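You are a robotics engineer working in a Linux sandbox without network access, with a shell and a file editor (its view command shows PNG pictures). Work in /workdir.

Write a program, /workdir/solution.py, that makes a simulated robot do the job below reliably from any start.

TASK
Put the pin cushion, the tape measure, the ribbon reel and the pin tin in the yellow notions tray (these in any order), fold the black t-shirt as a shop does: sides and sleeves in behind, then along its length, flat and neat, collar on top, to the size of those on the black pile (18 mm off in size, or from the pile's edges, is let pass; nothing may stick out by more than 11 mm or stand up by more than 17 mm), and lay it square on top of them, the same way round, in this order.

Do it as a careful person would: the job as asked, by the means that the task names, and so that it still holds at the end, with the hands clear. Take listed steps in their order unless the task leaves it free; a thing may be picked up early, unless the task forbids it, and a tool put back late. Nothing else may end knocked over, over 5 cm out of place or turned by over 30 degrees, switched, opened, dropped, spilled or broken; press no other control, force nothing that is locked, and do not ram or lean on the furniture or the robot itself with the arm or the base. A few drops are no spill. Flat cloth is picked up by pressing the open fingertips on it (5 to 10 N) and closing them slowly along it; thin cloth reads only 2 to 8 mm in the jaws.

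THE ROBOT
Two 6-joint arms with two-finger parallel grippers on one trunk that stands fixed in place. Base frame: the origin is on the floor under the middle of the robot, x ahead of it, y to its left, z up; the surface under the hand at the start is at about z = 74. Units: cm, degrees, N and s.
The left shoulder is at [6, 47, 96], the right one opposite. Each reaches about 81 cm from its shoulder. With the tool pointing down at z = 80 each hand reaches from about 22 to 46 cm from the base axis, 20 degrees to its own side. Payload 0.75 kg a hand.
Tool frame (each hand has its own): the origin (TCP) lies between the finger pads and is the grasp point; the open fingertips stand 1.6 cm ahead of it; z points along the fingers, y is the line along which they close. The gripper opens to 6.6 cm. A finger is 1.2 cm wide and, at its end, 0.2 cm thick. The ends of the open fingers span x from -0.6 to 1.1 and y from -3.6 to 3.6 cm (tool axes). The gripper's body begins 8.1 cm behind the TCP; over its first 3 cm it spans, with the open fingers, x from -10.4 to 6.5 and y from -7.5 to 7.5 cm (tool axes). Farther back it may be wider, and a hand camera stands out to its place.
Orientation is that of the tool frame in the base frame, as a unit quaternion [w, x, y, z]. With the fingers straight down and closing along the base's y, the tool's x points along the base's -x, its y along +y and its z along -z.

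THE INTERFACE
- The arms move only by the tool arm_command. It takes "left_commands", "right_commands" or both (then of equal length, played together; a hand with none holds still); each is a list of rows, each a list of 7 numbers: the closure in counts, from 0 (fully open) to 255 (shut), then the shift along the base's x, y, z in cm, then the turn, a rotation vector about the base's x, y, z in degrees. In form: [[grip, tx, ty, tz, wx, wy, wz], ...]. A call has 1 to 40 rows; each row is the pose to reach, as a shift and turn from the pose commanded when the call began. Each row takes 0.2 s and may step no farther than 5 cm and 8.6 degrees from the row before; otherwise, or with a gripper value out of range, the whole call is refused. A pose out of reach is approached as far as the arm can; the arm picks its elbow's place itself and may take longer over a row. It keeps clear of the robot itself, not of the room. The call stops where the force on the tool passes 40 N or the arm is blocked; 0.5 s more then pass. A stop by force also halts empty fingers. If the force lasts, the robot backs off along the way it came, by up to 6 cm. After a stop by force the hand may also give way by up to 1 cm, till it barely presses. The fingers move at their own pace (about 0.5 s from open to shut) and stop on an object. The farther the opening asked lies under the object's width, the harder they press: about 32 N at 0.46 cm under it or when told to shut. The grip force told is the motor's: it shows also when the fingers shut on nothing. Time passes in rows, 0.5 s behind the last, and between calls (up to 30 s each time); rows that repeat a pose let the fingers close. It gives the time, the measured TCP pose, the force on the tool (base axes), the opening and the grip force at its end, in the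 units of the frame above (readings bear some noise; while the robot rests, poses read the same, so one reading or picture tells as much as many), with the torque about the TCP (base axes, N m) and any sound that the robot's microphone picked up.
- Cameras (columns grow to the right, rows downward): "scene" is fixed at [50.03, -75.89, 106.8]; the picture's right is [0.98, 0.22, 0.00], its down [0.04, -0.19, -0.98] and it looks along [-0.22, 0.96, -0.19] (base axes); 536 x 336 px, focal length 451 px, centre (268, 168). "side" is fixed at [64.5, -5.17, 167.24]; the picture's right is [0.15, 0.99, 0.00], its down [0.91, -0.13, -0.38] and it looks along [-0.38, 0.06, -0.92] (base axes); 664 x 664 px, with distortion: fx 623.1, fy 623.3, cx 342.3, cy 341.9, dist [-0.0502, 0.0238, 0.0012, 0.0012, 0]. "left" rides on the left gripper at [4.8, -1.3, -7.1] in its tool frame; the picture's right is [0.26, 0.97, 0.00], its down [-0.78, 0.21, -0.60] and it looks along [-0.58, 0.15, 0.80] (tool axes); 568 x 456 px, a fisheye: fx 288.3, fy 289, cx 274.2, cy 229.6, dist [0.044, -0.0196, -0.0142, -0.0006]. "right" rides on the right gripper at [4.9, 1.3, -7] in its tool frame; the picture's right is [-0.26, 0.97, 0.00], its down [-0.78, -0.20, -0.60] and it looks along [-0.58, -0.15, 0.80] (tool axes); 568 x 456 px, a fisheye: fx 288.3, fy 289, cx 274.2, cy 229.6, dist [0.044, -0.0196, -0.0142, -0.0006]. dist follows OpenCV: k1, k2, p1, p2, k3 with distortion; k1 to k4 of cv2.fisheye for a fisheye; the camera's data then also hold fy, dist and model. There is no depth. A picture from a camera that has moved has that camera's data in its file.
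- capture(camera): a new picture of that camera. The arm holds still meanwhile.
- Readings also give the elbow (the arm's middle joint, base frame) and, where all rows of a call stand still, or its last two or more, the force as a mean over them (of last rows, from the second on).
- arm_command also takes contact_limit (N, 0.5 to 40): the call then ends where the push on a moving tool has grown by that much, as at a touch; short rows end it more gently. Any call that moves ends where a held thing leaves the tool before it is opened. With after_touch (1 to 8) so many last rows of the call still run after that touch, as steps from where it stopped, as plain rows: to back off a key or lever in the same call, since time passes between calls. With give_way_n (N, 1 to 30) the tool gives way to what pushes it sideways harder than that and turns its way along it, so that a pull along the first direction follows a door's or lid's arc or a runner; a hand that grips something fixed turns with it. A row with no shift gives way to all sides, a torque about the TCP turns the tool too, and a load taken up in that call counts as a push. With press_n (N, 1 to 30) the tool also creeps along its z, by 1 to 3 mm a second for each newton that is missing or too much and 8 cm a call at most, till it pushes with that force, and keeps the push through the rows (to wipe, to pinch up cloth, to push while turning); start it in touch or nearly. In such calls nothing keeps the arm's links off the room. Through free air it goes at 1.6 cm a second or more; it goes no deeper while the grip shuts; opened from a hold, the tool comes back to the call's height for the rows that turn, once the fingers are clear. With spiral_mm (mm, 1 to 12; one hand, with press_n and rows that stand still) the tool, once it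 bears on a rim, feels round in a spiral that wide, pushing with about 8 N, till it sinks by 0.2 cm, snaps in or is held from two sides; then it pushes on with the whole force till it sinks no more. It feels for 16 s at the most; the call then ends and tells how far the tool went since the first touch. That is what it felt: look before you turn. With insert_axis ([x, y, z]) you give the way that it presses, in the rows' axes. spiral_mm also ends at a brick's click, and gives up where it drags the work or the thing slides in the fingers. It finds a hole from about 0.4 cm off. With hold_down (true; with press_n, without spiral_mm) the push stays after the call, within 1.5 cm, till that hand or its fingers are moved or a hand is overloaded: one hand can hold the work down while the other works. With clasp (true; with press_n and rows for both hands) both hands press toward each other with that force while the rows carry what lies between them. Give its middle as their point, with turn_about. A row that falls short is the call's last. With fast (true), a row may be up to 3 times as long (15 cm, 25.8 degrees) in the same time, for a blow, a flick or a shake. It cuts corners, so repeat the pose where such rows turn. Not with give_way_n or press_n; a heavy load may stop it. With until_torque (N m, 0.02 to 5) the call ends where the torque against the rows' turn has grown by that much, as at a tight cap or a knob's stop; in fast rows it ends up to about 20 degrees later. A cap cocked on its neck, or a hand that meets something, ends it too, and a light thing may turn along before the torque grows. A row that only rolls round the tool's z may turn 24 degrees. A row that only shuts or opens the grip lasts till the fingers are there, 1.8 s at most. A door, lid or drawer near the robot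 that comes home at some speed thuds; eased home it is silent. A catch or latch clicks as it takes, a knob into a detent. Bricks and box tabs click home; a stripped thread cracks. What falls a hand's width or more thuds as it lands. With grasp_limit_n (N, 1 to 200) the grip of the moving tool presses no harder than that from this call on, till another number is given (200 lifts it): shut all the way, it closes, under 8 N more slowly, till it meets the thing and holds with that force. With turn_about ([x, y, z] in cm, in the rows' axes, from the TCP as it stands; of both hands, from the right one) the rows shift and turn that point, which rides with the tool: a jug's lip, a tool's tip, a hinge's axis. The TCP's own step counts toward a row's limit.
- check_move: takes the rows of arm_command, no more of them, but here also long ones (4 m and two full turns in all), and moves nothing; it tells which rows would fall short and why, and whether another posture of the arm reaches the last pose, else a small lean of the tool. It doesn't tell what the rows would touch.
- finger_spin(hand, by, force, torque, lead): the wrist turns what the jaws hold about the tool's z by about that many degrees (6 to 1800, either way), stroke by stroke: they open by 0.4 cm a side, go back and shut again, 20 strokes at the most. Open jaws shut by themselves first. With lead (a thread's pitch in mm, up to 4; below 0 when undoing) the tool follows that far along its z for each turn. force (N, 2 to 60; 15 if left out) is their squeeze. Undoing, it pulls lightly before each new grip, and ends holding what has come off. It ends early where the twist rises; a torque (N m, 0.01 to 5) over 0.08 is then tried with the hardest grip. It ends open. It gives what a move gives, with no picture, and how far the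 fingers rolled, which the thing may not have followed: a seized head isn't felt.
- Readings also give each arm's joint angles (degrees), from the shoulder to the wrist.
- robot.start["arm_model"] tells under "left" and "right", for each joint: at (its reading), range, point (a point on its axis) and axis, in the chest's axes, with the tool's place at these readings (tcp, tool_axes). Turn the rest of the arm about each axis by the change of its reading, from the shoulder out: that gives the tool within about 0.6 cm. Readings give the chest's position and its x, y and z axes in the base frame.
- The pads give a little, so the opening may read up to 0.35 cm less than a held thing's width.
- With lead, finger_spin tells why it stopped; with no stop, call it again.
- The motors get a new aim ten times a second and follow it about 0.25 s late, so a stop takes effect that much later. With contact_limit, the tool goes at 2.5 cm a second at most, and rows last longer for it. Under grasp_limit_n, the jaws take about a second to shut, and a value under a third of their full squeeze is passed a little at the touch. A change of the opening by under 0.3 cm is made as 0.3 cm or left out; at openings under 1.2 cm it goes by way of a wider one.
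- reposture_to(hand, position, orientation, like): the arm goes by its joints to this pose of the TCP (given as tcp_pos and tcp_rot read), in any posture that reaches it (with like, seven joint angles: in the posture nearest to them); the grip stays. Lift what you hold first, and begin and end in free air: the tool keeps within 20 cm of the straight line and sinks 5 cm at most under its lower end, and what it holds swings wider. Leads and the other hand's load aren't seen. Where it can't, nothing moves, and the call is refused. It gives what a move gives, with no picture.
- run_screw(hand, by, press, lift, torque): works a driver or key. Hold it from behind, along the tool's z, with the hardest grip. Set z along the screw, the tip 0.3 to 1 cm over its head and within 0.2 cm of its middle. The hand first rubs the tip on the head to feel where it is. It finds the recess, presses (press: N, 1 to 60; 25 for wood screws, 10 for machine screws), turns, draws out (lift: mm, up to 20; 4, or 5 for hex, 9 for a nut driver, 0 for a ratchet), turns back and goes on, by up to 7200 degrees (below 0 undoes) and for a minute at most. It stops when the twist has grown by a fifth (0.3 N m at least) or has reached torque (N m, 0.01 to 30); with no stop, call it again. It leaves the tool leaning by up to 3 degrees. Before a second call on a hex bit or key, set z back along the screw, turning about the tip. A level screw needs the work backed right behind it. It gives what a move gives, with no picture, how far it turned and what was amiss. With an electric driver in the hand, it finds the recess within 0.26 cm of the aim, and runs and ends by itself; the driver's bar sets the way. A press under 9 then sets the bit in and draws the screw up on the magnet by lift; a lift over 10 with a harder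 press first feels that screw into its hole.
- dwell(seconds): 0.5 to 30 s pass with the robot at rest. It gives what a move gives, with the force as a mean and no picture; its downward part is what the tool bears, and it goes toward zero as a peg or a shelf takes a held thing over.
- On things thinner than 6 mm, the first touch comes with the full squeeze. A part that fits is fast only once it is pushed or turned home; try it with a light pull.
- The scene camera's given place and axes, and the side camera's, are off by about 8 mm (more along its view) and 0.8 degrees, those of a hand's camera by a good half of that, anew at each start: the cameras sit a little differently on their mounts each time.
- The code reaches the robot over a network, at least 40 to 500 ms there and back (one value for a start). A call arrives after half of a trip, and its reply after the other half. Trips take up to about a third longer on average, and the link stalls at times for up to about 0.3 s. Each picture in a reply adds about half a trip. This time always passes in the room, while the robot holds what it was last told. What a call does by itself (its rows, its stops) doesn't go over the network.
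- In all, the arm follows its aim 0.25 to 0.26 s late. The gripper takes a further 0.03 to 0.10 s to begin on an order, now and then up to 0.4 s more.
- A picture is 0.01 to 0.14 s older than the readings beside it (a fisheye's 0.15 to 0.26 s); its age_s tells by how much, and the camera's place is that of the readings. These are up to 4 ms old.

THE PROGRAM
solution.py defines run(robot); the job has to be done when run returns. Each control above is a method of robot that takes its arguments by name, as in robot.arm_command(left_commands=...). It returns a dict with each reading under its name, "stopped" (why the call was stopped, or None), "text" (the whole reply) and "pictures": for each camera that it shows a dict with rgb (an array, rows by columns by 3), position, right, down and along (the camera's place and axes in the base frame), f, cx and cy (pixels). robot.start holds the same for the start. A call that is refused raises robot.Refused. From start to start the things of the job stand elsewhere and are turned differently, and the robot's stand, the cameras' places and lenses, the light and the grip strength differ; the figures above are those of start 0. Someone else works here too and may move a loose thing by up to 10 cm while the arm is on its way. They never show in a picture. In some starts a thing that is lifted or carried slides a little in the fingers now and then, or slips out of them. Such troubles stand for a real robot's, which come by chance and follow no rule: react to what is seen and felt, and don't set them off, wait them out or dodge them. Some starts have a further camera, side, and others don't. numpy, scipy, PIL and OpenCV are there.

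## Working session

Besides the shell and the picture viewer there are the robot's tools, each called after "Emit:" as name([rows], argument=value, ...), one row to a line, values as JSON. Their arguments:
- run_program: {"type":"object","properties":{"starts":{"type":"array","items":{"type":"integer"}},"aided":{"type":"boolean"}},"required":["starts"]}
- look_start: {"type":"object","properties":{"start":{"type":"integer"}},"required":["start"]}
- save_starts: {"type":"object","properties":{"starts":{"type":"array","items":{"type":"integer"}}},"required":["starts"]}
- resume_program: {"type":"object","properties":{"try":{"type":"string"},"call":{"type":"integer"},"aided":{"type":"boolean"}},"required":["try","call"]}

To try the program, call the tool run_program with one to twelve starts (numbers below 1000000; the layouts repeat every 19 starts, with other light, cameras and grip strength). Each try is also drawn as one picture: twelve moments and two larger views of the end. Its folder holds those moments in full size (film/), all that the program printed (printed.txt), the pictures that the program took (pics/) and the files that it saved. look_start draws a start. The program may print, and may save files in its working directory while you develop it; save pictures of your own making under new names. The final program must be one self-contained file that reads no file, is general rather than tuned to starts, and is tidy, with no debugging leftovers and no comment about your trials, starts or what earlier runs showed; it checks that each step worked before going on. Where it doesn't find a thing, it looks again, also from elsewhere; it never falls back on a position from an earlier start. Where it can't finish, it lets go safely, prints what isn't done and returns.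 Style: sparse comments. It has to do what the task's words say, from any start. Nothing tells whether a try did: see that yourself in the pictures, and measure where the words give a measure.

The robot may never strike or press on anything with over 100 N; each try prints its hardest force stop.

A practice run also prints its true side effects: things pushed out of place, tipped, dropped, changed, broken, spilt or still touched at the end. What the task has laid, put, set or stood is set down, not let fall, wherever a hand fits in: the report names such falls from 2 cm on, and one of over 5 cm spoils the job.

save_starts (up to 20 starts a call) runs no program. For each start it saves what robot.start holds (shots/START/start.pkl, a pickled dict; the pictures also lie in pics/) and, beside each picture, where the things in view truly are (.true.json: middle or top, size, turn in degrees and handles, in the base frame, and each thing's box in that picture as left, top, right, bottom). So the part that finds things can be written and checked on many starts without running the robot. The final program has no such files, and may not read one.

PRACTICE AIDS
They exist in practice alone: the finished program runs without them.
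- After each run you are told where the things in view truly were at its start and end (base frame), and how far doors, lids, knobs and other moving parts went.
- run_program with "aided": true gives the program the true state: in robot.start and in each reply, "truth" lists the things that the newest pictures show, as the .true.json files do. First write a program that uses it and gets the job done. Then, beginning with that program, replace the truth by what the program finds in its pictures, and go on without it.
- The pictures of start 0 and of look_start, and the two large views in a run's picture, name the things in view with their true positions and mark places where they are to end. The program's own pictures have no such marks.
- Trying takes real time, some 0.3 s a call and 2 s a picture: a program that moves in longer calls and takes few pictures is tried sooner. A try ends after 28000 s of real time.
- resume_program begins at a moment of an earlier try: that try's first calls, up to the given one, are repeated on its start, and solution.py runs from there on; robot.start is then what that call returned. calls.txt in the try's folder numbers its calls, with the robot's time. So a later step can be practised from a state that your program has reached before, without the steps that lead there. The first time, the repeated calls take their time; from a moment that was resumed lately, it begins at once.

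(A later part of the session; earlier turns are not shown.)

```bash
cd /workdir; cat dev/a_motion.py dev/d_cloth.py
```

```text
"""Clears the notions into their tray, folds the black t-shirt and lays it on the pile.

Poses are those of the fingertips, in the base frame, in cm and degrees.
"""
from itertools import combinations, product

import cv2
import numpy as np
from scipy import ndimage
from scipy.optimize import least_squares
from scipy.spatial.transform import Rotation as Rot

HANDS = ("left", "right")
SIDE = {"left": 1.0, "right": -1.0}
SHOULDER = {h: np.array([6.0, 47.0 * SIDE[h], 96.0]) for h in HANDS}
UPPER_ARM, FOREARM, HAND, TIP, JAWS = 30.58, 30.0, 20.0, 1.6, 6.6
SOFTNESS = np.array([0, 0.025, 0.009, 0.1, 0.04, 0])
FRICTION = np.array([0.05, 0.8, 0.35, 0.2, 0.2, 0.1])
OPEN, SHUT = 0.0, 255.0
STILL = (None, None, None)
TABLE = 74.0
UP = np.array([0.0, 0.0, 1.0])
DOWN = Rot.from_matrix(np.diag([-1.0, 1.0, -1.0]))


class Trouble(Exception):
    """A step that could not be done."""


# ---------------------------------------------------------------- geometry

def norm(v):
    return float(np.linalg.norm(v))


def unit(v):
    return np.asarray(v, float) / (norm(v) + 1e-12)


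def heading(v):
    return float(np.degrees(np.arctan2(v[1], v[0])))


def along(angle):
    return np.stack([np.cos(np.radians(angle)), np.sin(np.radians(angle))], -1)


def turned(points, angle):
    c, s = along(angle)
    return np.asarray(points, float) @ np.array([[c, s], [-s, c]])


def wrap(angle, period=360.0):
    return (angle + period / 2) % period - period / 2


def at(xy, z):
    return np.array([xy[0], xy[1], z], float)


def other(hand):
    return HANDS[1 - HANDS.index(hand)]


def radial(hand, p):
    return heading(np.asarray(p)[:2] - SHOULDER[hand][:2])


def distance(hand, p):
    return norm(np.asarray(p)[:2] - SHOULDER[hand][:2])


def swing(toward, tilt):
    c, s = along(toward)
    return Rot.from_rotvec(np.radians(tilt) * np.array([s, -c, 0.0]))


def tool(yaw=0.0, tilt=0.0, toward=None):
    """Fingers down and closing across the heading yaw, then swung by tilt toward a heading."""
    return swing(yaw if toward is None else toward, tilt) * Rot.from_euler("z", yaw, degrees=True) * DOWN


def counts(width):
    return float(np.clip(SHUT * (1 - width / JAWS), OPEN, SHUT))


# ---------------------------------------------------------------- arms

class Posture:
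    """The arm's joints for a fingertip pose; spare is the reach left over."""

    def __init__(self, hand, tip, rot):
        x, y, z = rot.as_matrix().T
        shoulder, wrist = SHOULDER[hand], tip - (HAND + TIP) * z
        w = wrist - shoulder
        r, d = np.hypot(w[0], w[1]), norm(w)
        lowest = np.radians(81.0)
        if np.arctan2(r, w[2]) > lowest:
            spare = FOREARM - np.hypot(max(r - UPPER_ARM * np.sin(lowest), 0.0), w[2] - UPPER_ARM * np.cos(lowest))
        else:
            spare = UPPER_ARM + FOREARM - d
        self.spare = min(spare, d - 14.0)
        cos = min((UPPER_ARM ** 2 + d * d - FOREARM ** 2) / (2 * UPPER_ARM * d), 1.0)
        upper = np.arctan2(r, w[2]) - np.arccos(cos)
        out, side = np.array([w[0], w[1], 0.0]) / r, np.array([-w[1], w[0], 0.0]) / r
        elbow = shoulder + UPPER_ARM * (np.sin(upper) * out + np.cos(upper) * UP)
        fore = unit(wrist - elbow)
        under = fore[2] * out - (fore @ out) * UP
        twist = np.arctan2(z @ side, z @ under)
        hinge = np.cos(twist) * side - np.sin(twist) * under
        roll = np.arctan2(hinge @ x, hinge @ y)
        bend = np.arccos(fore[2]) - upper
        self.angles = np.degrees([np.arctan2(w[1], w[0]), upper, bend, twist, np.arccos(np.clip(fore @ z, -1, 1)), roll])
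        self.axes = np.array([UP, side, side, fore, hinge, z])
        self.pivots = np.array([shoulder, shoulder, elbow, wrist, wrist, wrist])
        self.tip, self.rot = tip, rot

    def lack(self, margin=1.2):
        """How far the pose lies outside what the arm does with ease."""
        twist, pitch, roll = self.angles[3:]
        beyond = max(18 - pitch, pitch - 119, 0) + max(abs(twist) - 100, 0) + max(abs(roll) - 165, 0)
        return max(margin - self.spare, 0) + 0.3 * beyond

    def response(self, point):
        """Turn and shift of a point of the hand for one degree of each joint."""
        return np.radians(self.axes.T), np.radians(np.cross(self.axes, point - self.pivots).T)

    def changed(self, by):
        """The fingertip pose after small changes of the joints."""
        turn, shift = self.response(self.tip)
        return self.tip + shift @ by, Rot.from_rotvec(turn @ by) * self.rot

    def sag(self):
        """How far the soft joints give under the hand's weight."""
        lever = self.tip - self.rot.apply([0, 0, 14.0]) - self.pivots
        return SOFTNESS * (np.cross(lever, -UP) * self.axes).sum(1)


def leaning(hand, tip, rot, margin=1.2):
    """The orientation rot, swung toward or away from the shoulder no more than the reach demands."""
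    toward = radial(hand, tip)
    best, least = rot, np.inf
    for tilt in sorted(np.arange(-60.0, 100.0, 1.5), key=abs):
        swung = swing(toward, tilt) * rot
        lack = Posture(hand, tip, swung).lack(margin)
        if lack == 0:
            return swung
        if lack < least:
            best, least = swung, lack
    return best


def between(start, goal, step, turn):
    """Evenly spaced rows from start (left out) to goal, within the given shift and turn."""
    n, turns = 1, {}
    for h, (p, r, _) in goal.items():
        turns[h] = (r * start[h][1].inv()).as_rotvec()
        shift = norm(p - start[h][0]) + TIP * norm(turns[h])
        n = max(n, int(np.ceil(shift / step)), int(np.ceil(np.degrees(norm(turns[h])) / turn)))
    return [{h: (p + s * (goal[h][0] - p), Rot.from_rotvec(s * turns[h]) * r, g + s * (goal[h][2] - g))
             for h, (p, r, g) in start.items()} for s in np.arange(1, n) / n] + [goal]


class Arms:
    """Moves the fingertips through waypoints, allowing for the joints' offsets, sag and friction."""

    def __init__(self, robot):
        self.robot = robot
        self.reply = robot.start
        self.offsets = {h: np.zeros(6) for h in HANDS}
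        self.grip = {h: OPEN for h in HANDS}
        self.aim, self.sent, self.lead, self.unsure = {}, {}, {}, set()
        for h in HANDS:
            self.take_over(h)

    def take_over(self, hand):
        """Goes on from where the hand has got to."""
        posture = Posture(hand, *self.reading(hand))
        self.aim[hand], self.sent[hand] = posture.changed(self.offsets[hand]), posture.changed(-posture.sag())
        self.lead[hand] = np.zeros(6)
        self.unsure.add(hand)

    def pin_down(self, hand):
        """After a move through free air, what the hand misses by tells the pose that was really commanded."""
        tip, rot = Posture(hand, *self.reading(hand)).changed(self.offsets[hand])
        (aim, aim_rot), (sent, sent_rot) = self.aim[hand], self.sent[hand]
        self.sent[hand] = sent + tip - aim, rot * aim_rot.inv() * sent_rot
        self.unsure.remove(hand)

    def reading(self, hand):
        w, x, y, z = self.reply[hand + "_tcp_rot"]
        rot = Rot.from_quat([x, y, z, w])
        return np.array(self.reply[hand + "_tcp_pos"], float) + rot.apply([0, 0, TIP]), rot

    def tip(self, hand):
        return Posture(hand, *self.reading(hand)).changed(self.offsets[hand])[0]

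    def width(self, hand):
        return float(self.reply[hand + "_gripper_width"])

    def force(self, hand):
        return np.array(self.reply[hand + "_force"], float)

    def move(self, paths, step=4.2, turn=7.5, rest=0, **options):
        """paths: per hand, waypoints (tip, rot, grip), where None keeps the value before. True if all were reached."""
        pace = 3 if options.get("fast") else 1
        rows = [{h: (*self.aim[h], self.grip[h]) for h in paths}]
        for i in range(max(map(len, paths.values()))):
            goal = {}
            for h, path in paths.items():
                point = path[i] if i < len(path) else STILL
                p, r, g = (old if new is None else new for new, old in zip(point, rows[-1][h]))
                p = np.asarray(p, float)
                goal[h] = (p, r if point[0] is None and point[1] is None else leaning(h, p, r), g)
            for row in between(rows[-1], goal, step, turn):
                if row is not goal:
                    row = {h: (p, leaning(h, p, r, 0.6), g) for h, (p, r, g) in row.items()}
                rows += between(rows[-1], row, 4.6 * pace, 8.0 * pace)
        sent = [{h: (*self.sent[h], self.grip[h]) for h in paths}]
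        angles = {h: Posture(h, *self.aim[h]).angles for h in paths}
        for row in rows[1:] + rest * rows[-1:]:
            command = {}
            for h, (p, r, g) in row.items():
                posture = Posture(h, p, r)
                self.lead[h] = np.clip(self.lead[h] + wrap(posture.angles - angles[h]) / 0.3, -1, 1)
                angles[h], self.aim[h] = posture.angles, (p, r)
                command[h] = (*posture.changed(FRICTION * self.lead[h] - posture.sag() - self.offsets[h]), g)
            sent += between(sent[-1], command, 4.95 * pace, 8.55 * pace)
        done = all(self.play(sent[first:first + 40], options) for first in range(1, len(sent), 40))
        for h in paths:
            if not done:
                self.take_over(h)
            elif h in self.unsure and self.aim[h][0][2] > TABLE + 9 and norm(self.aim[h][0] - rows[0][h][0]) > 4:
                self.pin_down(h)
        return done

    def play(self, rows, options):
        commands = {}
        for h in rows[0]:
            p0, r0 = self.sent[h]
            tcp0 = p0 - r0.apply([0, 0, TIP])
            commands[h + "_commands"] = [
                np.r_[g, p - r.apply([0, 0, TIP]) - tcp0, (r * r0.inv()).as_rotvec(degrees=True)].tolist()
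                for p, r, g in (row[h] for row in rows)]
        self.reply = self.robot.arm_command(**commands, **options)
        done = not self.reply["stopped"] and "out of reach" not in self.reply["text"]
        for h, (p, r, self.grip[h]) in rows[-1].items():
            tip, rot = self.reading(h)
            self.sent[h] = p, r
            done &= norm(tip - p) < 4.5 and (rot * r.inv()).magnitude() < np.radians(11)
        return done

    def go(self, hand, tip=None, rot=None, grip=None, **options):
        return self.move({hand: [(tip, rot, grip)]}, **options)

    def reach(self, hand, tip, rot=None, grip=None, within=0.35):
        """Goes to a place and makes up for what is left of the way."""
        done = self.go(hand, tip, rot, grip, step=3.0)
        miss = tip - self.tip(hand)
        if done and norm(miss) > within:
            done = self.go(hand, tip + np.clip(miss, -1, 1))
        return done

    def rest(self, hand):
        """Lifts the open hand and brings it to its own side, by the joints if the straight way is barred."""
        tip, rot = np.array([34.0, 32 * SIDE[hand], 104.0]), tool()
        lifted = at(self.aim[hand][0], max(self.aim[hand][0][2], TABLE + 16))
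        if not self.move({hand: [(lifted, None, None), (tip, rot, OPEN)]}):
            self.reply = self.robot.reposture_to(
                hand=hand, position=(tip + TIP * UP).tolist(), orientation=np.roll(rot.as_quat(), 1).tolist(),
                like=list(self.robot.start[hand + "_joint angles"]))
            self.take_over(hand)

    def withdraw(self):
        """Sets down whatever the hands hold and takes them clear."""
        for h in HANDS:
            if self.grip[h] == SHUT:
                if self.width(h) > 0.04:
                    self.go(h, at(self.aim[h][0], TABLE + 1), contact_limit=10)
                self.go(h, grip=OPEN)
        for h in sorted(HANDS, key=lambda h: -self.aim[h][0][2]):
            self.rest(h)


# ---------------------------------------------------------------- handling cloth

GATHER = 5.6


def level_tool(hand, xy, yaw):
    """The orientation nearest to tool(yaw), either way round, that reaches xy with both fingertips level."""
    outward = radial(hand, xy)
    turn = wrap(yaw - outward, 180)
    for share in (1, 0.8, 0.6, 0.4, 0.2, 0):
        for tilt in range(0, 46 if share == 0 else 40, 3):
            rot = tool(outward + share * turn, tilt)
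            if Posture(hand, at(xy, TABLE), rot).lack(1.5) == 0:
                return rot
    return tool(outward, 45)


def yaw_of(rot):
    return heading(rot.apply([-1.0, 0, 1.0]))


def pressing(hand, xy, rot):
    """The height to ask for so that the fingertips bear on the table: the arm is stiffer near its shoulder."""
    return TABLE - 0.2 + 0.9 * abs(rot.apply([1.0, 0, 0])[2]) + np.clip(0.015 * (55 - distance(hand, xy)), 0, 0.35)


class Slip(Trouble):
    """The cloth got away or does not lie as it should; it can be taken up anew."""


class Frame:
    """A place and a heading on the table; points in it are given as (ahead, left)."""

    def __init__(self, origin, yaw):
        self.origin, self.yaw = np.array(origin[:2], float), yaw

    def place(self, ahead, left):
        return self.origin + turned([ahead, left], self.yaw)

    def local(self, points):
        return turned(points - self.origin, -self.yaw)


class Cloth:
    """Sees the shirt on the table, pinches it up and lets it go."""

    def __init__(self, arms, eyes, pictures, near, left_end):
        self.arms, self.eyes, self.near = arms, eyes, near
        self.takes = self.lays = 0
        self.chart = Chart(near + 0.3, near + 58, -55, min(left_end - 1, 48), 0.3)
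        chart = Chart(near + 1, near + 58, -88, 25, 0.4)
        share, count = votes(pictures, chart, TABLE + 1, lambda colour: ~pale(colour) & ~yellow(colour))
        solid = ndimage.binary_fill_holes((share > 0.85) & (count > 1))
        blobs = sorted(chart.blobs(chart.grown(chart.grown(solid, -4), 4), 120)[:2], key=lambda b: chart.y[b].mean())
        if len(blobs) < 2:
            raise Trouble("the shirt and the pile could not be told apart")
        middle, yaw, length, width = chart.box(blobs[0])
        self.pile = Pile(arms, eyes, near, (*middle, wrap(yaw, 90)))

    def without_pile(self, picture, chart):
        scale = (picture.place[2] - TABLE) / (picture.place[2] - TABLE - self.pile.height)
        corners = np.vstack([self.pile.corners(), picture.place[:2] + scale * (self.pile.corners() - picture.place[:2])])
        cells = cv2.convexHull(np.round((corners - chart.origin)[:, ::-1] / chart.cell).astype(np.int32))
        return ~chart.grown(cv2.fillConvexPoly(np.zeros(chart.x.shape, np.uint8), cells, 1), 1.2)

    def silhouette(self, pictures):
        """Sets the shirt's mask on the chart, and the mask of its print; False if it is not in the pictures."""
        chart = self.chart
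        black, bright = np.zeros((2, *chart.x.shape), bool)
        for p in pictures:
            colour, seen = p.top(chart, TABLE + 0.3)
            seen &= self.without_pile(p, chart)
            black |= seen & dark(colour)
            bright |= seen & ~dark(colour)
        blobs = chart.blobs(chart.grown(chart.grown(black & ~bright, -0.4), 0.4), 40)
        if blobs:
            self.mask, self.pictures, self.seen = blobs[0], pictures, black | bright
            self.print = chart.grown(chart.grown(self.mask & bright, -0.6), 0.6)
        return bool(blobs)

    def survey(self):
        """Looks at the shirt with both hands, from elsewhere if it does not show."""
        x = np.clip(self.near + 7, 33, 39)
        for y, yaw in ((14, -15), (34, 5)):
            if self.silhouette(self.eyes.look({h: ((x, y * s, 112), tool(yaw * s)) for h, s in SIDE.items()})):
                return
        raise Trouble("the shirt is not to be seen")

    def extreme(self, direction):
        edge = outline(self.chart, self.mask)
        return edge[np.argmax(edge @ direction)]

    def corner(self, tip, depth=1.6):
        """The place to pinch a tip of the silhouette, and the heading into the cloth there."""
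        around = self.mask & (np.linalg.norm(self.chart.xy - tip, axis=-1) < 4)
        inward = unit(self.chart.xy[around].mean(0) - tip)
        return tip + depth * inward, heading(inward)

    def covered(self, frame, ahead, left):
        """The share of an oblong, given by its ranges in a frame, that the silhouette covers."""
        points = np.stack(np.meshgrid(np.arange(*ahead, 0.5), np.arange(*left, 0.5)), -1)
        return float(self.chart.sample(self.mask, frame.origin + turned(points, frame.yaw)).mean())

    def holds(self, hand):
        return self.arms.grip[hand] == SHUT and self.arms.width(hand) > 0.04

    def grasp(self, down, shut):
        """Plays the way down and the closing; True if all these hands then hold cloth."""
        self.arms.move(down)
        if not self.arms.move(shut, rest=1, grasp_limit_n=200):
            self.arms.move({h: [(None, None, SHUT)] for h in shut}, rest=2)
        return all(map(self.holds, shut))

    def gather(self, grasps, base=0.0):
        """grasps: {hand: (xy, rot)}. Presses the open fingertips on the cloth, base above the table, and shuts them."""
        down, shut = {}, {}
        for h, (xy, rot) in grasps.items():
            z = pressing(h, xy, rot) + base
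            down[h] = [(at(xy, z + dz), rot, counts(GATHER)) for dz in (8, 2.2, 0.8, 0)]
            shut[h] = [(at(xy, z + 0.3 * s), None, counts(GATHER * (1 - s))) for s in (0.2, 0.4, 0.6, 0.8, 1)]
        return self.grasp(down, shut)

    def pinch(self, grasps):
        """grasps: {hand: (xy, yaw)}. Gathers the cloth there, closing across that heading as far as the reach allows."""
        return self.gather({h: (xy, level_tool(h, xy, yaw)) for h, (xy, yaw) in grasps.items()})

    def pegs(self, grasps, depth=1.8, margin=0.8):
        """grasps: {hand: (place on the outline, heading into the cloth, rot)}. Pinches the edge from outside, deeper after a miss."""
        for more in (0.0, 1.0, 2.0):
            down, shut, opening = {}, {}, depth + margin + more
            for h, (edge, into, rot) in grasps.items():
                if not self.holds(h):
                    closing = rot.apply([0, 1.0, 0])
                    closing *= np.sign(closing[:2] @ along(into))
                    onward, inside = at(unit(closing[:2]), 0), at(along(into), 0)
                    outer = at(edge, pressing(h, edge, rot) - 0.1 * more) - margin * onward
                    outer += (1.3 + more) * (inside - (inside @ onward) * onward)
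                    down[h] = [(outer + opening / 2 * closing + dz * UP, rot, counts(opening)) for dz in (4 if more else 7, 2.2, 0.8, 0)]
                    shut[h] = [(outer + 0.75 * s * opening * onward + (1 - s) * opening / 2 * closing, None, counts(opening * (1 - s)))
                               for s in (0.25, 0.5, 0.75, 1)]
            if self.grasp(down, shut):
                return True
        self.let_go(grasps)
        return False

    def bear(self, paths, hands=HANDS, **options):
        """A move with cloth in these hands."""
        if not self.arms.move(paths, **options) or not all(map(self.holds, hands)):
            raise Slip("the shirt slipped from the fingers")

    def let_go(self, hands, opening=4.0, lift=7.0):
        self.arms.move({h: [(None, None, counts(opening)), (self.arms.aim[h][0] + lift * UP, None, None)] for h in hands})

    def lay_down(self, hands, onward, far=3.5):
        """Opens the fingers and strokes the pinched edge flat in a heading."""
        stroke = at(far * along(onward), 0)
        self.arms.move({h: [(None, None, counts(2.4))] + [(self.arms.aim[h][0] + share * stroke + dz * UP, None, None)
                                                           for share, dz in ((0.7, 0), (1, 2), (1, 7))] for h in hands}, step=2.5)

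    def shove(self, start, goal, ahead, half, thickness=0.3):
        """Slides the shirt from one frame to another, under a light press of both hands side by side."""
        z = TABLE + thickness
        self.arms.move({h: [(at(start.place(ahead, half * s), z + dz), tool(-45 * s, 35), counts(2.0)) for dz in (6, 1.3, 0)]
                        for h, s in SIDE.items()})
        self.arms.move({h: [(at(goal.place(ahead, half * s), z + dz), None, None) for dz in (0, 1.5, 6)]
                        for h, s in SIDE.items()}, step=1.8)
```

```bash
cd /workdir; cat dev/e_fold.py
```

```text
# ---------------------------------------------------------------- folding

FOLDED = np.array([24.4, 21.5])
GRIPS = {"left": 7.7, "right": -7.7}
PATIENCE = 1000.0


def inward(hand, yaw, tilt=24):
    """Closing along the heading yaw and leaning off the other hand, so that the two fit side by side."""
    return tool(yaw - 90 * SIDE[hand], tilt)


class Folder(Spreader):

    def pat(self, pats, z=TABLE):
        """pats: {hand: [(xy, rot)]}. Presses the open fingertips down there to set the creases."""
        paths = {h: [] for h in pats}
        for h in pats:
            for xy, rot in pats[h]:
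                lean = 0.9 * norm(leaning(h, at(xy, z), rot).apply([0, 0, 1.0])[:2])
                paths[h] += [(at(xy, z + lean + dz), rot, counts(5.0)) for dz in (5.5, 1.5, -0.3, -0.3, 5.5)]
        self.arms.move(paths)

    def outline_frame(self, yaw, size):
        """Frame in the middle of the oblong silhouette, with its length and its width."""
        chart = self.chart
        core = chart.grown(chart.grown(self.mask, -2), 2)
        middle, angle, *_ = chart.box(core)
        pose, size = fit_rectangle(outline(chart, self.mask)[None], (*middle, yaw + wrap(angle - yaw, 90)), np.array(size), 3.0)
        frame = Frame(pose, pose[2])
        ahead = frame.local(chart.xy[self.mask])[:, 0]
        return Frame(frame.place((ahead.max() + ahead.min()) / 2, 0), pose[2]), np.ptp(ahead) + chart.cell, size[1] + chart.cell

    def end_of(self, frame, left, sign):
        """How far ahead (sign 1) or back (sign -1) the silhouette reaches on a line along the frame."""
        points = frame.local(self.chart.xy[self.mask])
        return sign * (np.max(sign * points[np.abs(points[:, 1] - left) < 0.7, 0], initial=-99) + self.chart.cell / 2)

    def side_of(self, frame, ahead, sign):
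        """How far to the left (sign 1) or the right (sign -1) the silhouette reaches, for each step along the frame."""
        points = frame.local(self.chart.xy[self.mask])
        return np.array([np.max(sign * points[np.abs(points[:, 0] - a) < 0.5, 1], initial=0) for a in ahead]) + self.chart.cell / 2

    def flip(self, hand, tip, frame, across, ahead=None, closing=None):
        """Pegs a tip of the silhouette and lays it over in a low arc, as a mirror at across / 2 from the frame's axis would."""
        arms, s = self.arms, SIDE[hand]
        into = self.corner(tip)[1]
        rot = level_tool(hand, tip, (into if closing is None else closing) + 90)
        if not self.pegs({hand: (tip, into, rot)}, 2.0):
            return
        start, yaw = arms.aim[hand][0][:2], yaw_of(rot)
        here = frame.local(start)
        goal = frame.place(here[0] if ahead is None else ahead, s * min(across - s * here[1], s * here[1] - 2))
        turn, lean = np.clip(wrap(2 * (frame.yaw - yaw)), -90, 90), 0 if ahead is None else 15
        low = 1.3 + np.clip(2 * (distance(hand, goal) - 70.5), 0, 4)
        arc = [(at(start + a * (goal - start), TABLE + 0.27 * norm(goal - start) * (1 - abs(2 * a - 1) ** 1.6) + low * min(1, 4 * a)),
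                tool(yaw + a * turn, lean * a, frame.yaw + 90 * s), None) for a in np.linspace(0, 1, 9)[1:]]
        self.bear({hand: arc}, [hand], step=3)
        self.let_go([hand], 2.5)

    def fold_sleeves(self, frame):
        """Returns the frame between the collar's tips, with both sleeves laid over the back."""
        goal = Frame((np.clip(64.5, self.near + 35, self.near + 40.5), 0), 0)
        for _ in range(3):
            if norm(frame.origin - goal.origin) > 2:
                step = Frame((max(goal.origin[0], frame.origin[0] - 7), 0), 0)
                self.shove(frame, step, max(self.near + 4, 32) - step.origin[0], 12)
                self.survey()
                frame = self.fit_shape() or step
        for h, s in SIDE.items():
            for _ in range(3):
                self.flip(h, self.extreme(turned([0.25, s], frame.yaw)), frame, 21.6)
                self.survey()
                side = self.side_of(frame, np.arange(-4, -19, -1), s)
                log("SIDES", side[::2].round(1))
                if side.max() < 12.3:
                    break
            else:
                raise Slip("a sleeve would not stay folded in")
        return frame

    def fold_sides(self, frame):
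        """Slides the hem onto the table and lays its corners over."""
        goal = Frame((max(self.near + 2.5, 28) + LENGTH, 0), 0)
        self.shove(frame, goal, 63.5 - goal.origin[0], 8.5, 0.7)
        self.survey()
        back = self.end_of(goal, 0, -1)
        levels = np.r_[back + np.arange(43, 24, -2), back + 5]
        left, right = self.side_of(goal, levels, 1), self.side_of(goal, levels, -1)
        slope, middle = np.polyfit(levels - back, (left - right) / 2, 1, w=np.r_[np.ones(10), 2.0 * (left[-1] + right[-1] > 28)])
        frame = Frame(goal.place(back, middle), np.degrees(np.arctan(slope)))
        log("HEM", frame.origin, frame.yaw, left[-1], right[-1])
        for h, s in SIDE.items():
            for _ in range(3):
                tip = self.extreme(turned([-0.4, s], frame.yaw))
                log("CORNER", h, frame.local(tip))
                if s * frame.local(tip)[1] > 11.6:
                    self.flip(h, tip, frame, 18.8, 0.9, frame.yaw - 75 * s)
                    self.survey()

    def fold_lengthwise(self):
        frame, length, width = self.outline_frame(0, (46, 21))
        sides = np.array([self.side_of(frame, np.arange(19, -22, -2), s) for s in (1, -1)])
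        lefts = {h: s * (width / 2 - 2.2) for h, s in SIDE.items()}
        hem = {h: self.end_of(frame, lefts[h], -1) for h in HANDS}
        log("STRIP", frame.origin, frame.yaw, length, width, hem, sides[:, ::2].round(1))
        side_shot(self.arms)
        if length < LENGTH - 4 or abs(width - FOLDED[1]) > 2.3 or np.abs(sides - width / 2).max() > 2:
            raise Slip("the sides are not folded in straight")
        if not self.pegs({h: (frame.place(hem[h], lefts[h]), frame.yaw, inward(h, frame.yaw)) for h in HANDS}, 2.0):
            raise Slip("the hem could not be pinched")
        line = Frame(frame.place((24 - frame.origin[0]) / along(frame.yaw)[0], 0), frame.yaw)
        top = length / 2 - np.mean(list(hem.values())) - 10.5
        self.carry(lefts, [(line, 2.5, 5), (line, -1, 20), (line, 0.3 * top, 20), (line, top - 12, 14)], rest=2)
        line, top = self.collar_end(line, top)
        self.carry(lefts, [(line, top - 7.5, 9), (line, top - 2.7, 4), (line, top - 0.6, 1.8)], step=2)
        self.lay_down(HANDS, line.yaw)

    def carry(self, lefts, points, step=3.0, **options):
        """Moves both hands side by side through points (frame, ahead, height over the table)."""
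        self.bear({h: [(at(f.place(ahead, lefts[h]), TABLE + z), inward(h, f.yaw), None) for f, ahead, z in points]
                   for h in HANDS}, step=step, **options)

    def collar_end(self, line, top):
        """Looks past the held hem: the line through the middle of the shoulders, and how far along it the collar ends."""
        chart = Chart(top - 6, top + 6, -15, 15, 0.2)
        window = Chart(0, 1, 0, 1, 0.2)
        window.xy, window.x = line.origin + turned(chart.xy, line.yaw), chart.x
        black = np.ones(chart.x.shape, bool)
        for h in HANDS:
            colour, seen = self.eyes.picture(h).top(window, TABLE + 0.5)
            black &= dark(colour) | ~seen
        points = chart.xy[chart.blobs(chart.grown(chart.grown(black, -0.2), 0.2), 1)[0]]
        end = points[:, 0].max()
        band = points[np.abs(points[:, 0] - end + 3.8) < 0.6, 1]
        log("COLLAR end", top, end, band.min(), band.max(), line.place(end, (band.min() + band.max()) / 2))
        if abs(end - top) > 5 or not 17 < np.ptp(band) < 24:
            return line, top
        return Frame(line.place(0, (band.min() + band.max()) / 2), line.yaw), end

    def bundle(self):
        """Frame, length and width of the folded shirt on the table."""
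        self.survey()
        frame, length, width = self.outline_frame(0, (24, 21))
        widest = np.abs(frame.local(self.chart.xy[self.mask])[:, 1]).max()
        log("BUNDLE", frame.origin, frame.yaw, length, width, widest)
        side_shot(self.arms)
        if not 22.5 < length < 28.5 or abs(width - FOLDED[1]) > 2.2 or widest > width / 2 + 2:
            raise Slip("the shirt is not folded to size")
        return frame, length, width

    def slide(self, hand, start, goal, base=0.0):
        """Slides and turns the folded shirt from one frame to another under the open fingers."""
        rot = level_tool(hand, start.origin, radial(hand, start.origin))
        spin = Rot.from_euler("z", goal.yaw - start.yaw + np.clip(goal.yaw - start.yaw, -9, 9), degrees=True)
        self.arms.move({hand: [(at(start.origin, TABLE + base + z), rot, OPEN) for z in (8, 3, 0.9)]
                        + [(at(goal.origin, TABLE + base + z), spin * rot, None) for z in (0.8, 3, 8)]}, step=2.5, turn=4)

    def fold(self):
        """Folds the shirt, beginning anew where a step fails, and leaves it at the left."""
        while self.arms.reply["time_s"] < PATIENCE:
            try:
                log("STEP")
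                if frame := self.advance():
                    log("FLAT")
                    self.fold_sides(self.fold_sleeves(frame))
                    self.fold_lengthwise()
                    return self.set_aside()
            except Slip as slip:
                log("SLIP", slip)
                if not any(map(self.holds, HANDS)):
                    self.arms.withdraw()
        raise Trouble("the shirt could not be folded neatly")

    def set_aside(self):
        """Sets the side creases, then slides the folded shirt out of the pile's way."""
        frame, length, width = self.bundle()
        self.pat({h: [(frame.place(a, s * (width / 2 - 1.3)), inward(h, frame.yaw)) for a in (length / 2 - 4.5, length / 2 - 13.5)]
                  for h, s in SIDE.items()})
        self.arms.rest("right")
        x = max(self.near + 13.5, 40)
        self.slide("left", frame, Frame((x, 16 - 0.4 * (x - 40)), -20))
        frame = self.bundle()[0]
        self.pile.beside = frame.origin, frame.yaw
        self.arms.rest("left")


# ---------------------------------------------------------------- onto the pile

class Stacker(Folder):

    def take_bundle(self):
        """Pinches the open end through all layers; returns where the fingers are, and the length from them to the fold."""
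        frame, length, width = self.bundle()
        longer = length / 2 + np.mean([self.end_of(frame, GRIPS[h], 1) for h in HANDS])
        hang = min(longer, LENGTH - 1.5 - longer) - 1.2 - GATHER
        frame = Frame(frame.place(hang + GATHER / 2 - length / 2, 0), frame.yaw)
        grasps = {}
        for h in HANDS:
            xy = frame.place(0, GRIPS[h])
            grasps[h] = xy, min((inward(h, frame.yaw, tilt) for tilt in range(24, 44, 2)), key=lambda rot: Posture(h, at(xy, TABLE), rot).lack())
        arms = self.arms
        arms.move({h: [(at(xy, pressing(h, xy, rot) + dz), rot, counts(GATHER)) for dz in (8, 2.5, 1.0, 0.2)] for h, (xy, rot) in grasps.items()}, rest=2)
        for _ in range(2):
            arms.move({h: [(arms.aim[h][0] - np.clip((14 - arms.force(h)[2]) / 14, -0.3, 0.7) * UP, None, None)] for h in HANDS}, rest=2)
        arms.move({h: [(None, None, counts(GATHER * (1 - s))) for s in np.linspace(0, 1, 9)[1:]] for h in HANDS}, rest=1, grasp_limit_n=200)
        log("TAKE", longer, hang, [self.arms.width(h) for h in HANDS])
        return frame, hang

    def lay_on_pile(self):
        """Hangs the folded shirt from its open end and lays it down fold first, toward the robot, which turns it face up."""
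        pile = self.pile
        frame, hang = self.take_bundle()
        goal, top = Frame(pile.top(), wrap(pile.top()[2] - 180)), pile.height
        log("TOP", pile.top(), pile.mark)
        fold = pile.size[0] / 2 + 0.4
        pile.beside = None
        self.carry(GRIPS, [(frame, -0.5 * z, z) for z in (4, 11, 18)] + [(frame, -9, top + hang + 5), (goal, fold - 1, top + hang + 4)], rest=3)
        side_shot(self.arms, "scene")
        self.carry(GRIPS, [(goal, fold - 1, top + hang + 1), (goal, fold - 3.5, top + hang - 1.5)], step=2.0)
        side_shot(self.arms, "scene")
        self.carry(GRIPS, [(goal, fold - hang + 4, top + 5), (goal, fold - hang - 0.3, top + 1.6)], step=2.0)
        side_shot(self.arms, "scene")
        self.arms.move({h: [(None, None, counts(GATHER))] for h in HANDS}, rest=1)
        side_shot(self.arms, "scene")
        self.arms.move({h: [(at(goal.place(fold - hang - back, GRIPS[h]), TABLE + top + z), None, None) for back, z in ((1, 2.2), (8, 2.2), (9, 9))]
                        for h in HANDS}, step=2.5)
        self.arms.rest("left")
        return goal

    def on_pile(self, goal):
        """Frame and size of the shirt on the pile, and how far anything sticks out of that oblong."""
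        edge, patch, raised = self.pile.sight()
        edge = raised(edge, self.pile.height + 1.1)
        pose, size = fit_rectangle(edge[None], (*goal.origin, goal.yaw), FOLDED, 3.0)
        out = off_square(edge, pose[:2], pose[2], size / 2).max()
        log("ONPILE", goal.local(pose[:2]), pose[2] - goal.yaw, size, out, len(patch) and goal.local(raised(patch, self.pile.height + 2).mean(0)))
        side_shot(self.arms)
        side_shot(self.arms, "scene")
        return Frame(pose, pose[2]), size, out

    def square_up(self, goal):
        """Slides the shirt square on the pile and presses it flat."""
        top = self.pile.height
        for pats in (True, False, False, False):
            frame, size, out = self.on_pile(goal)
            if np.abs(size - FOLDED).max() > 3.5 or norm(frame.origin - goal.origin) > 8:
                raise Slip("the shirt did not land on the pile")
            if norm(frame.origin - goal.origin) > 0.6 or abs(frame.yaw - goal.yaw) > 3:
                self.slide("right", frame, goal, top)
            elif not pats:
                break
            if pats:
                self.pat({"right": [(goal.place(a, b), tool(goal.yaw)) for a, b in ((10, -5.5), (10, 5.5), (1, 0), (-4, 0))]}, TABLE + top + 0.3)
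        return size, out

    def stack(self):
        self.fold()
        self.pile.fetch()
        size, out = self.square_up(self.lay_on_pile())
        self.pile.overhang, self.pile.height = size - self.pile.size, self.pile.height + SLAB
```

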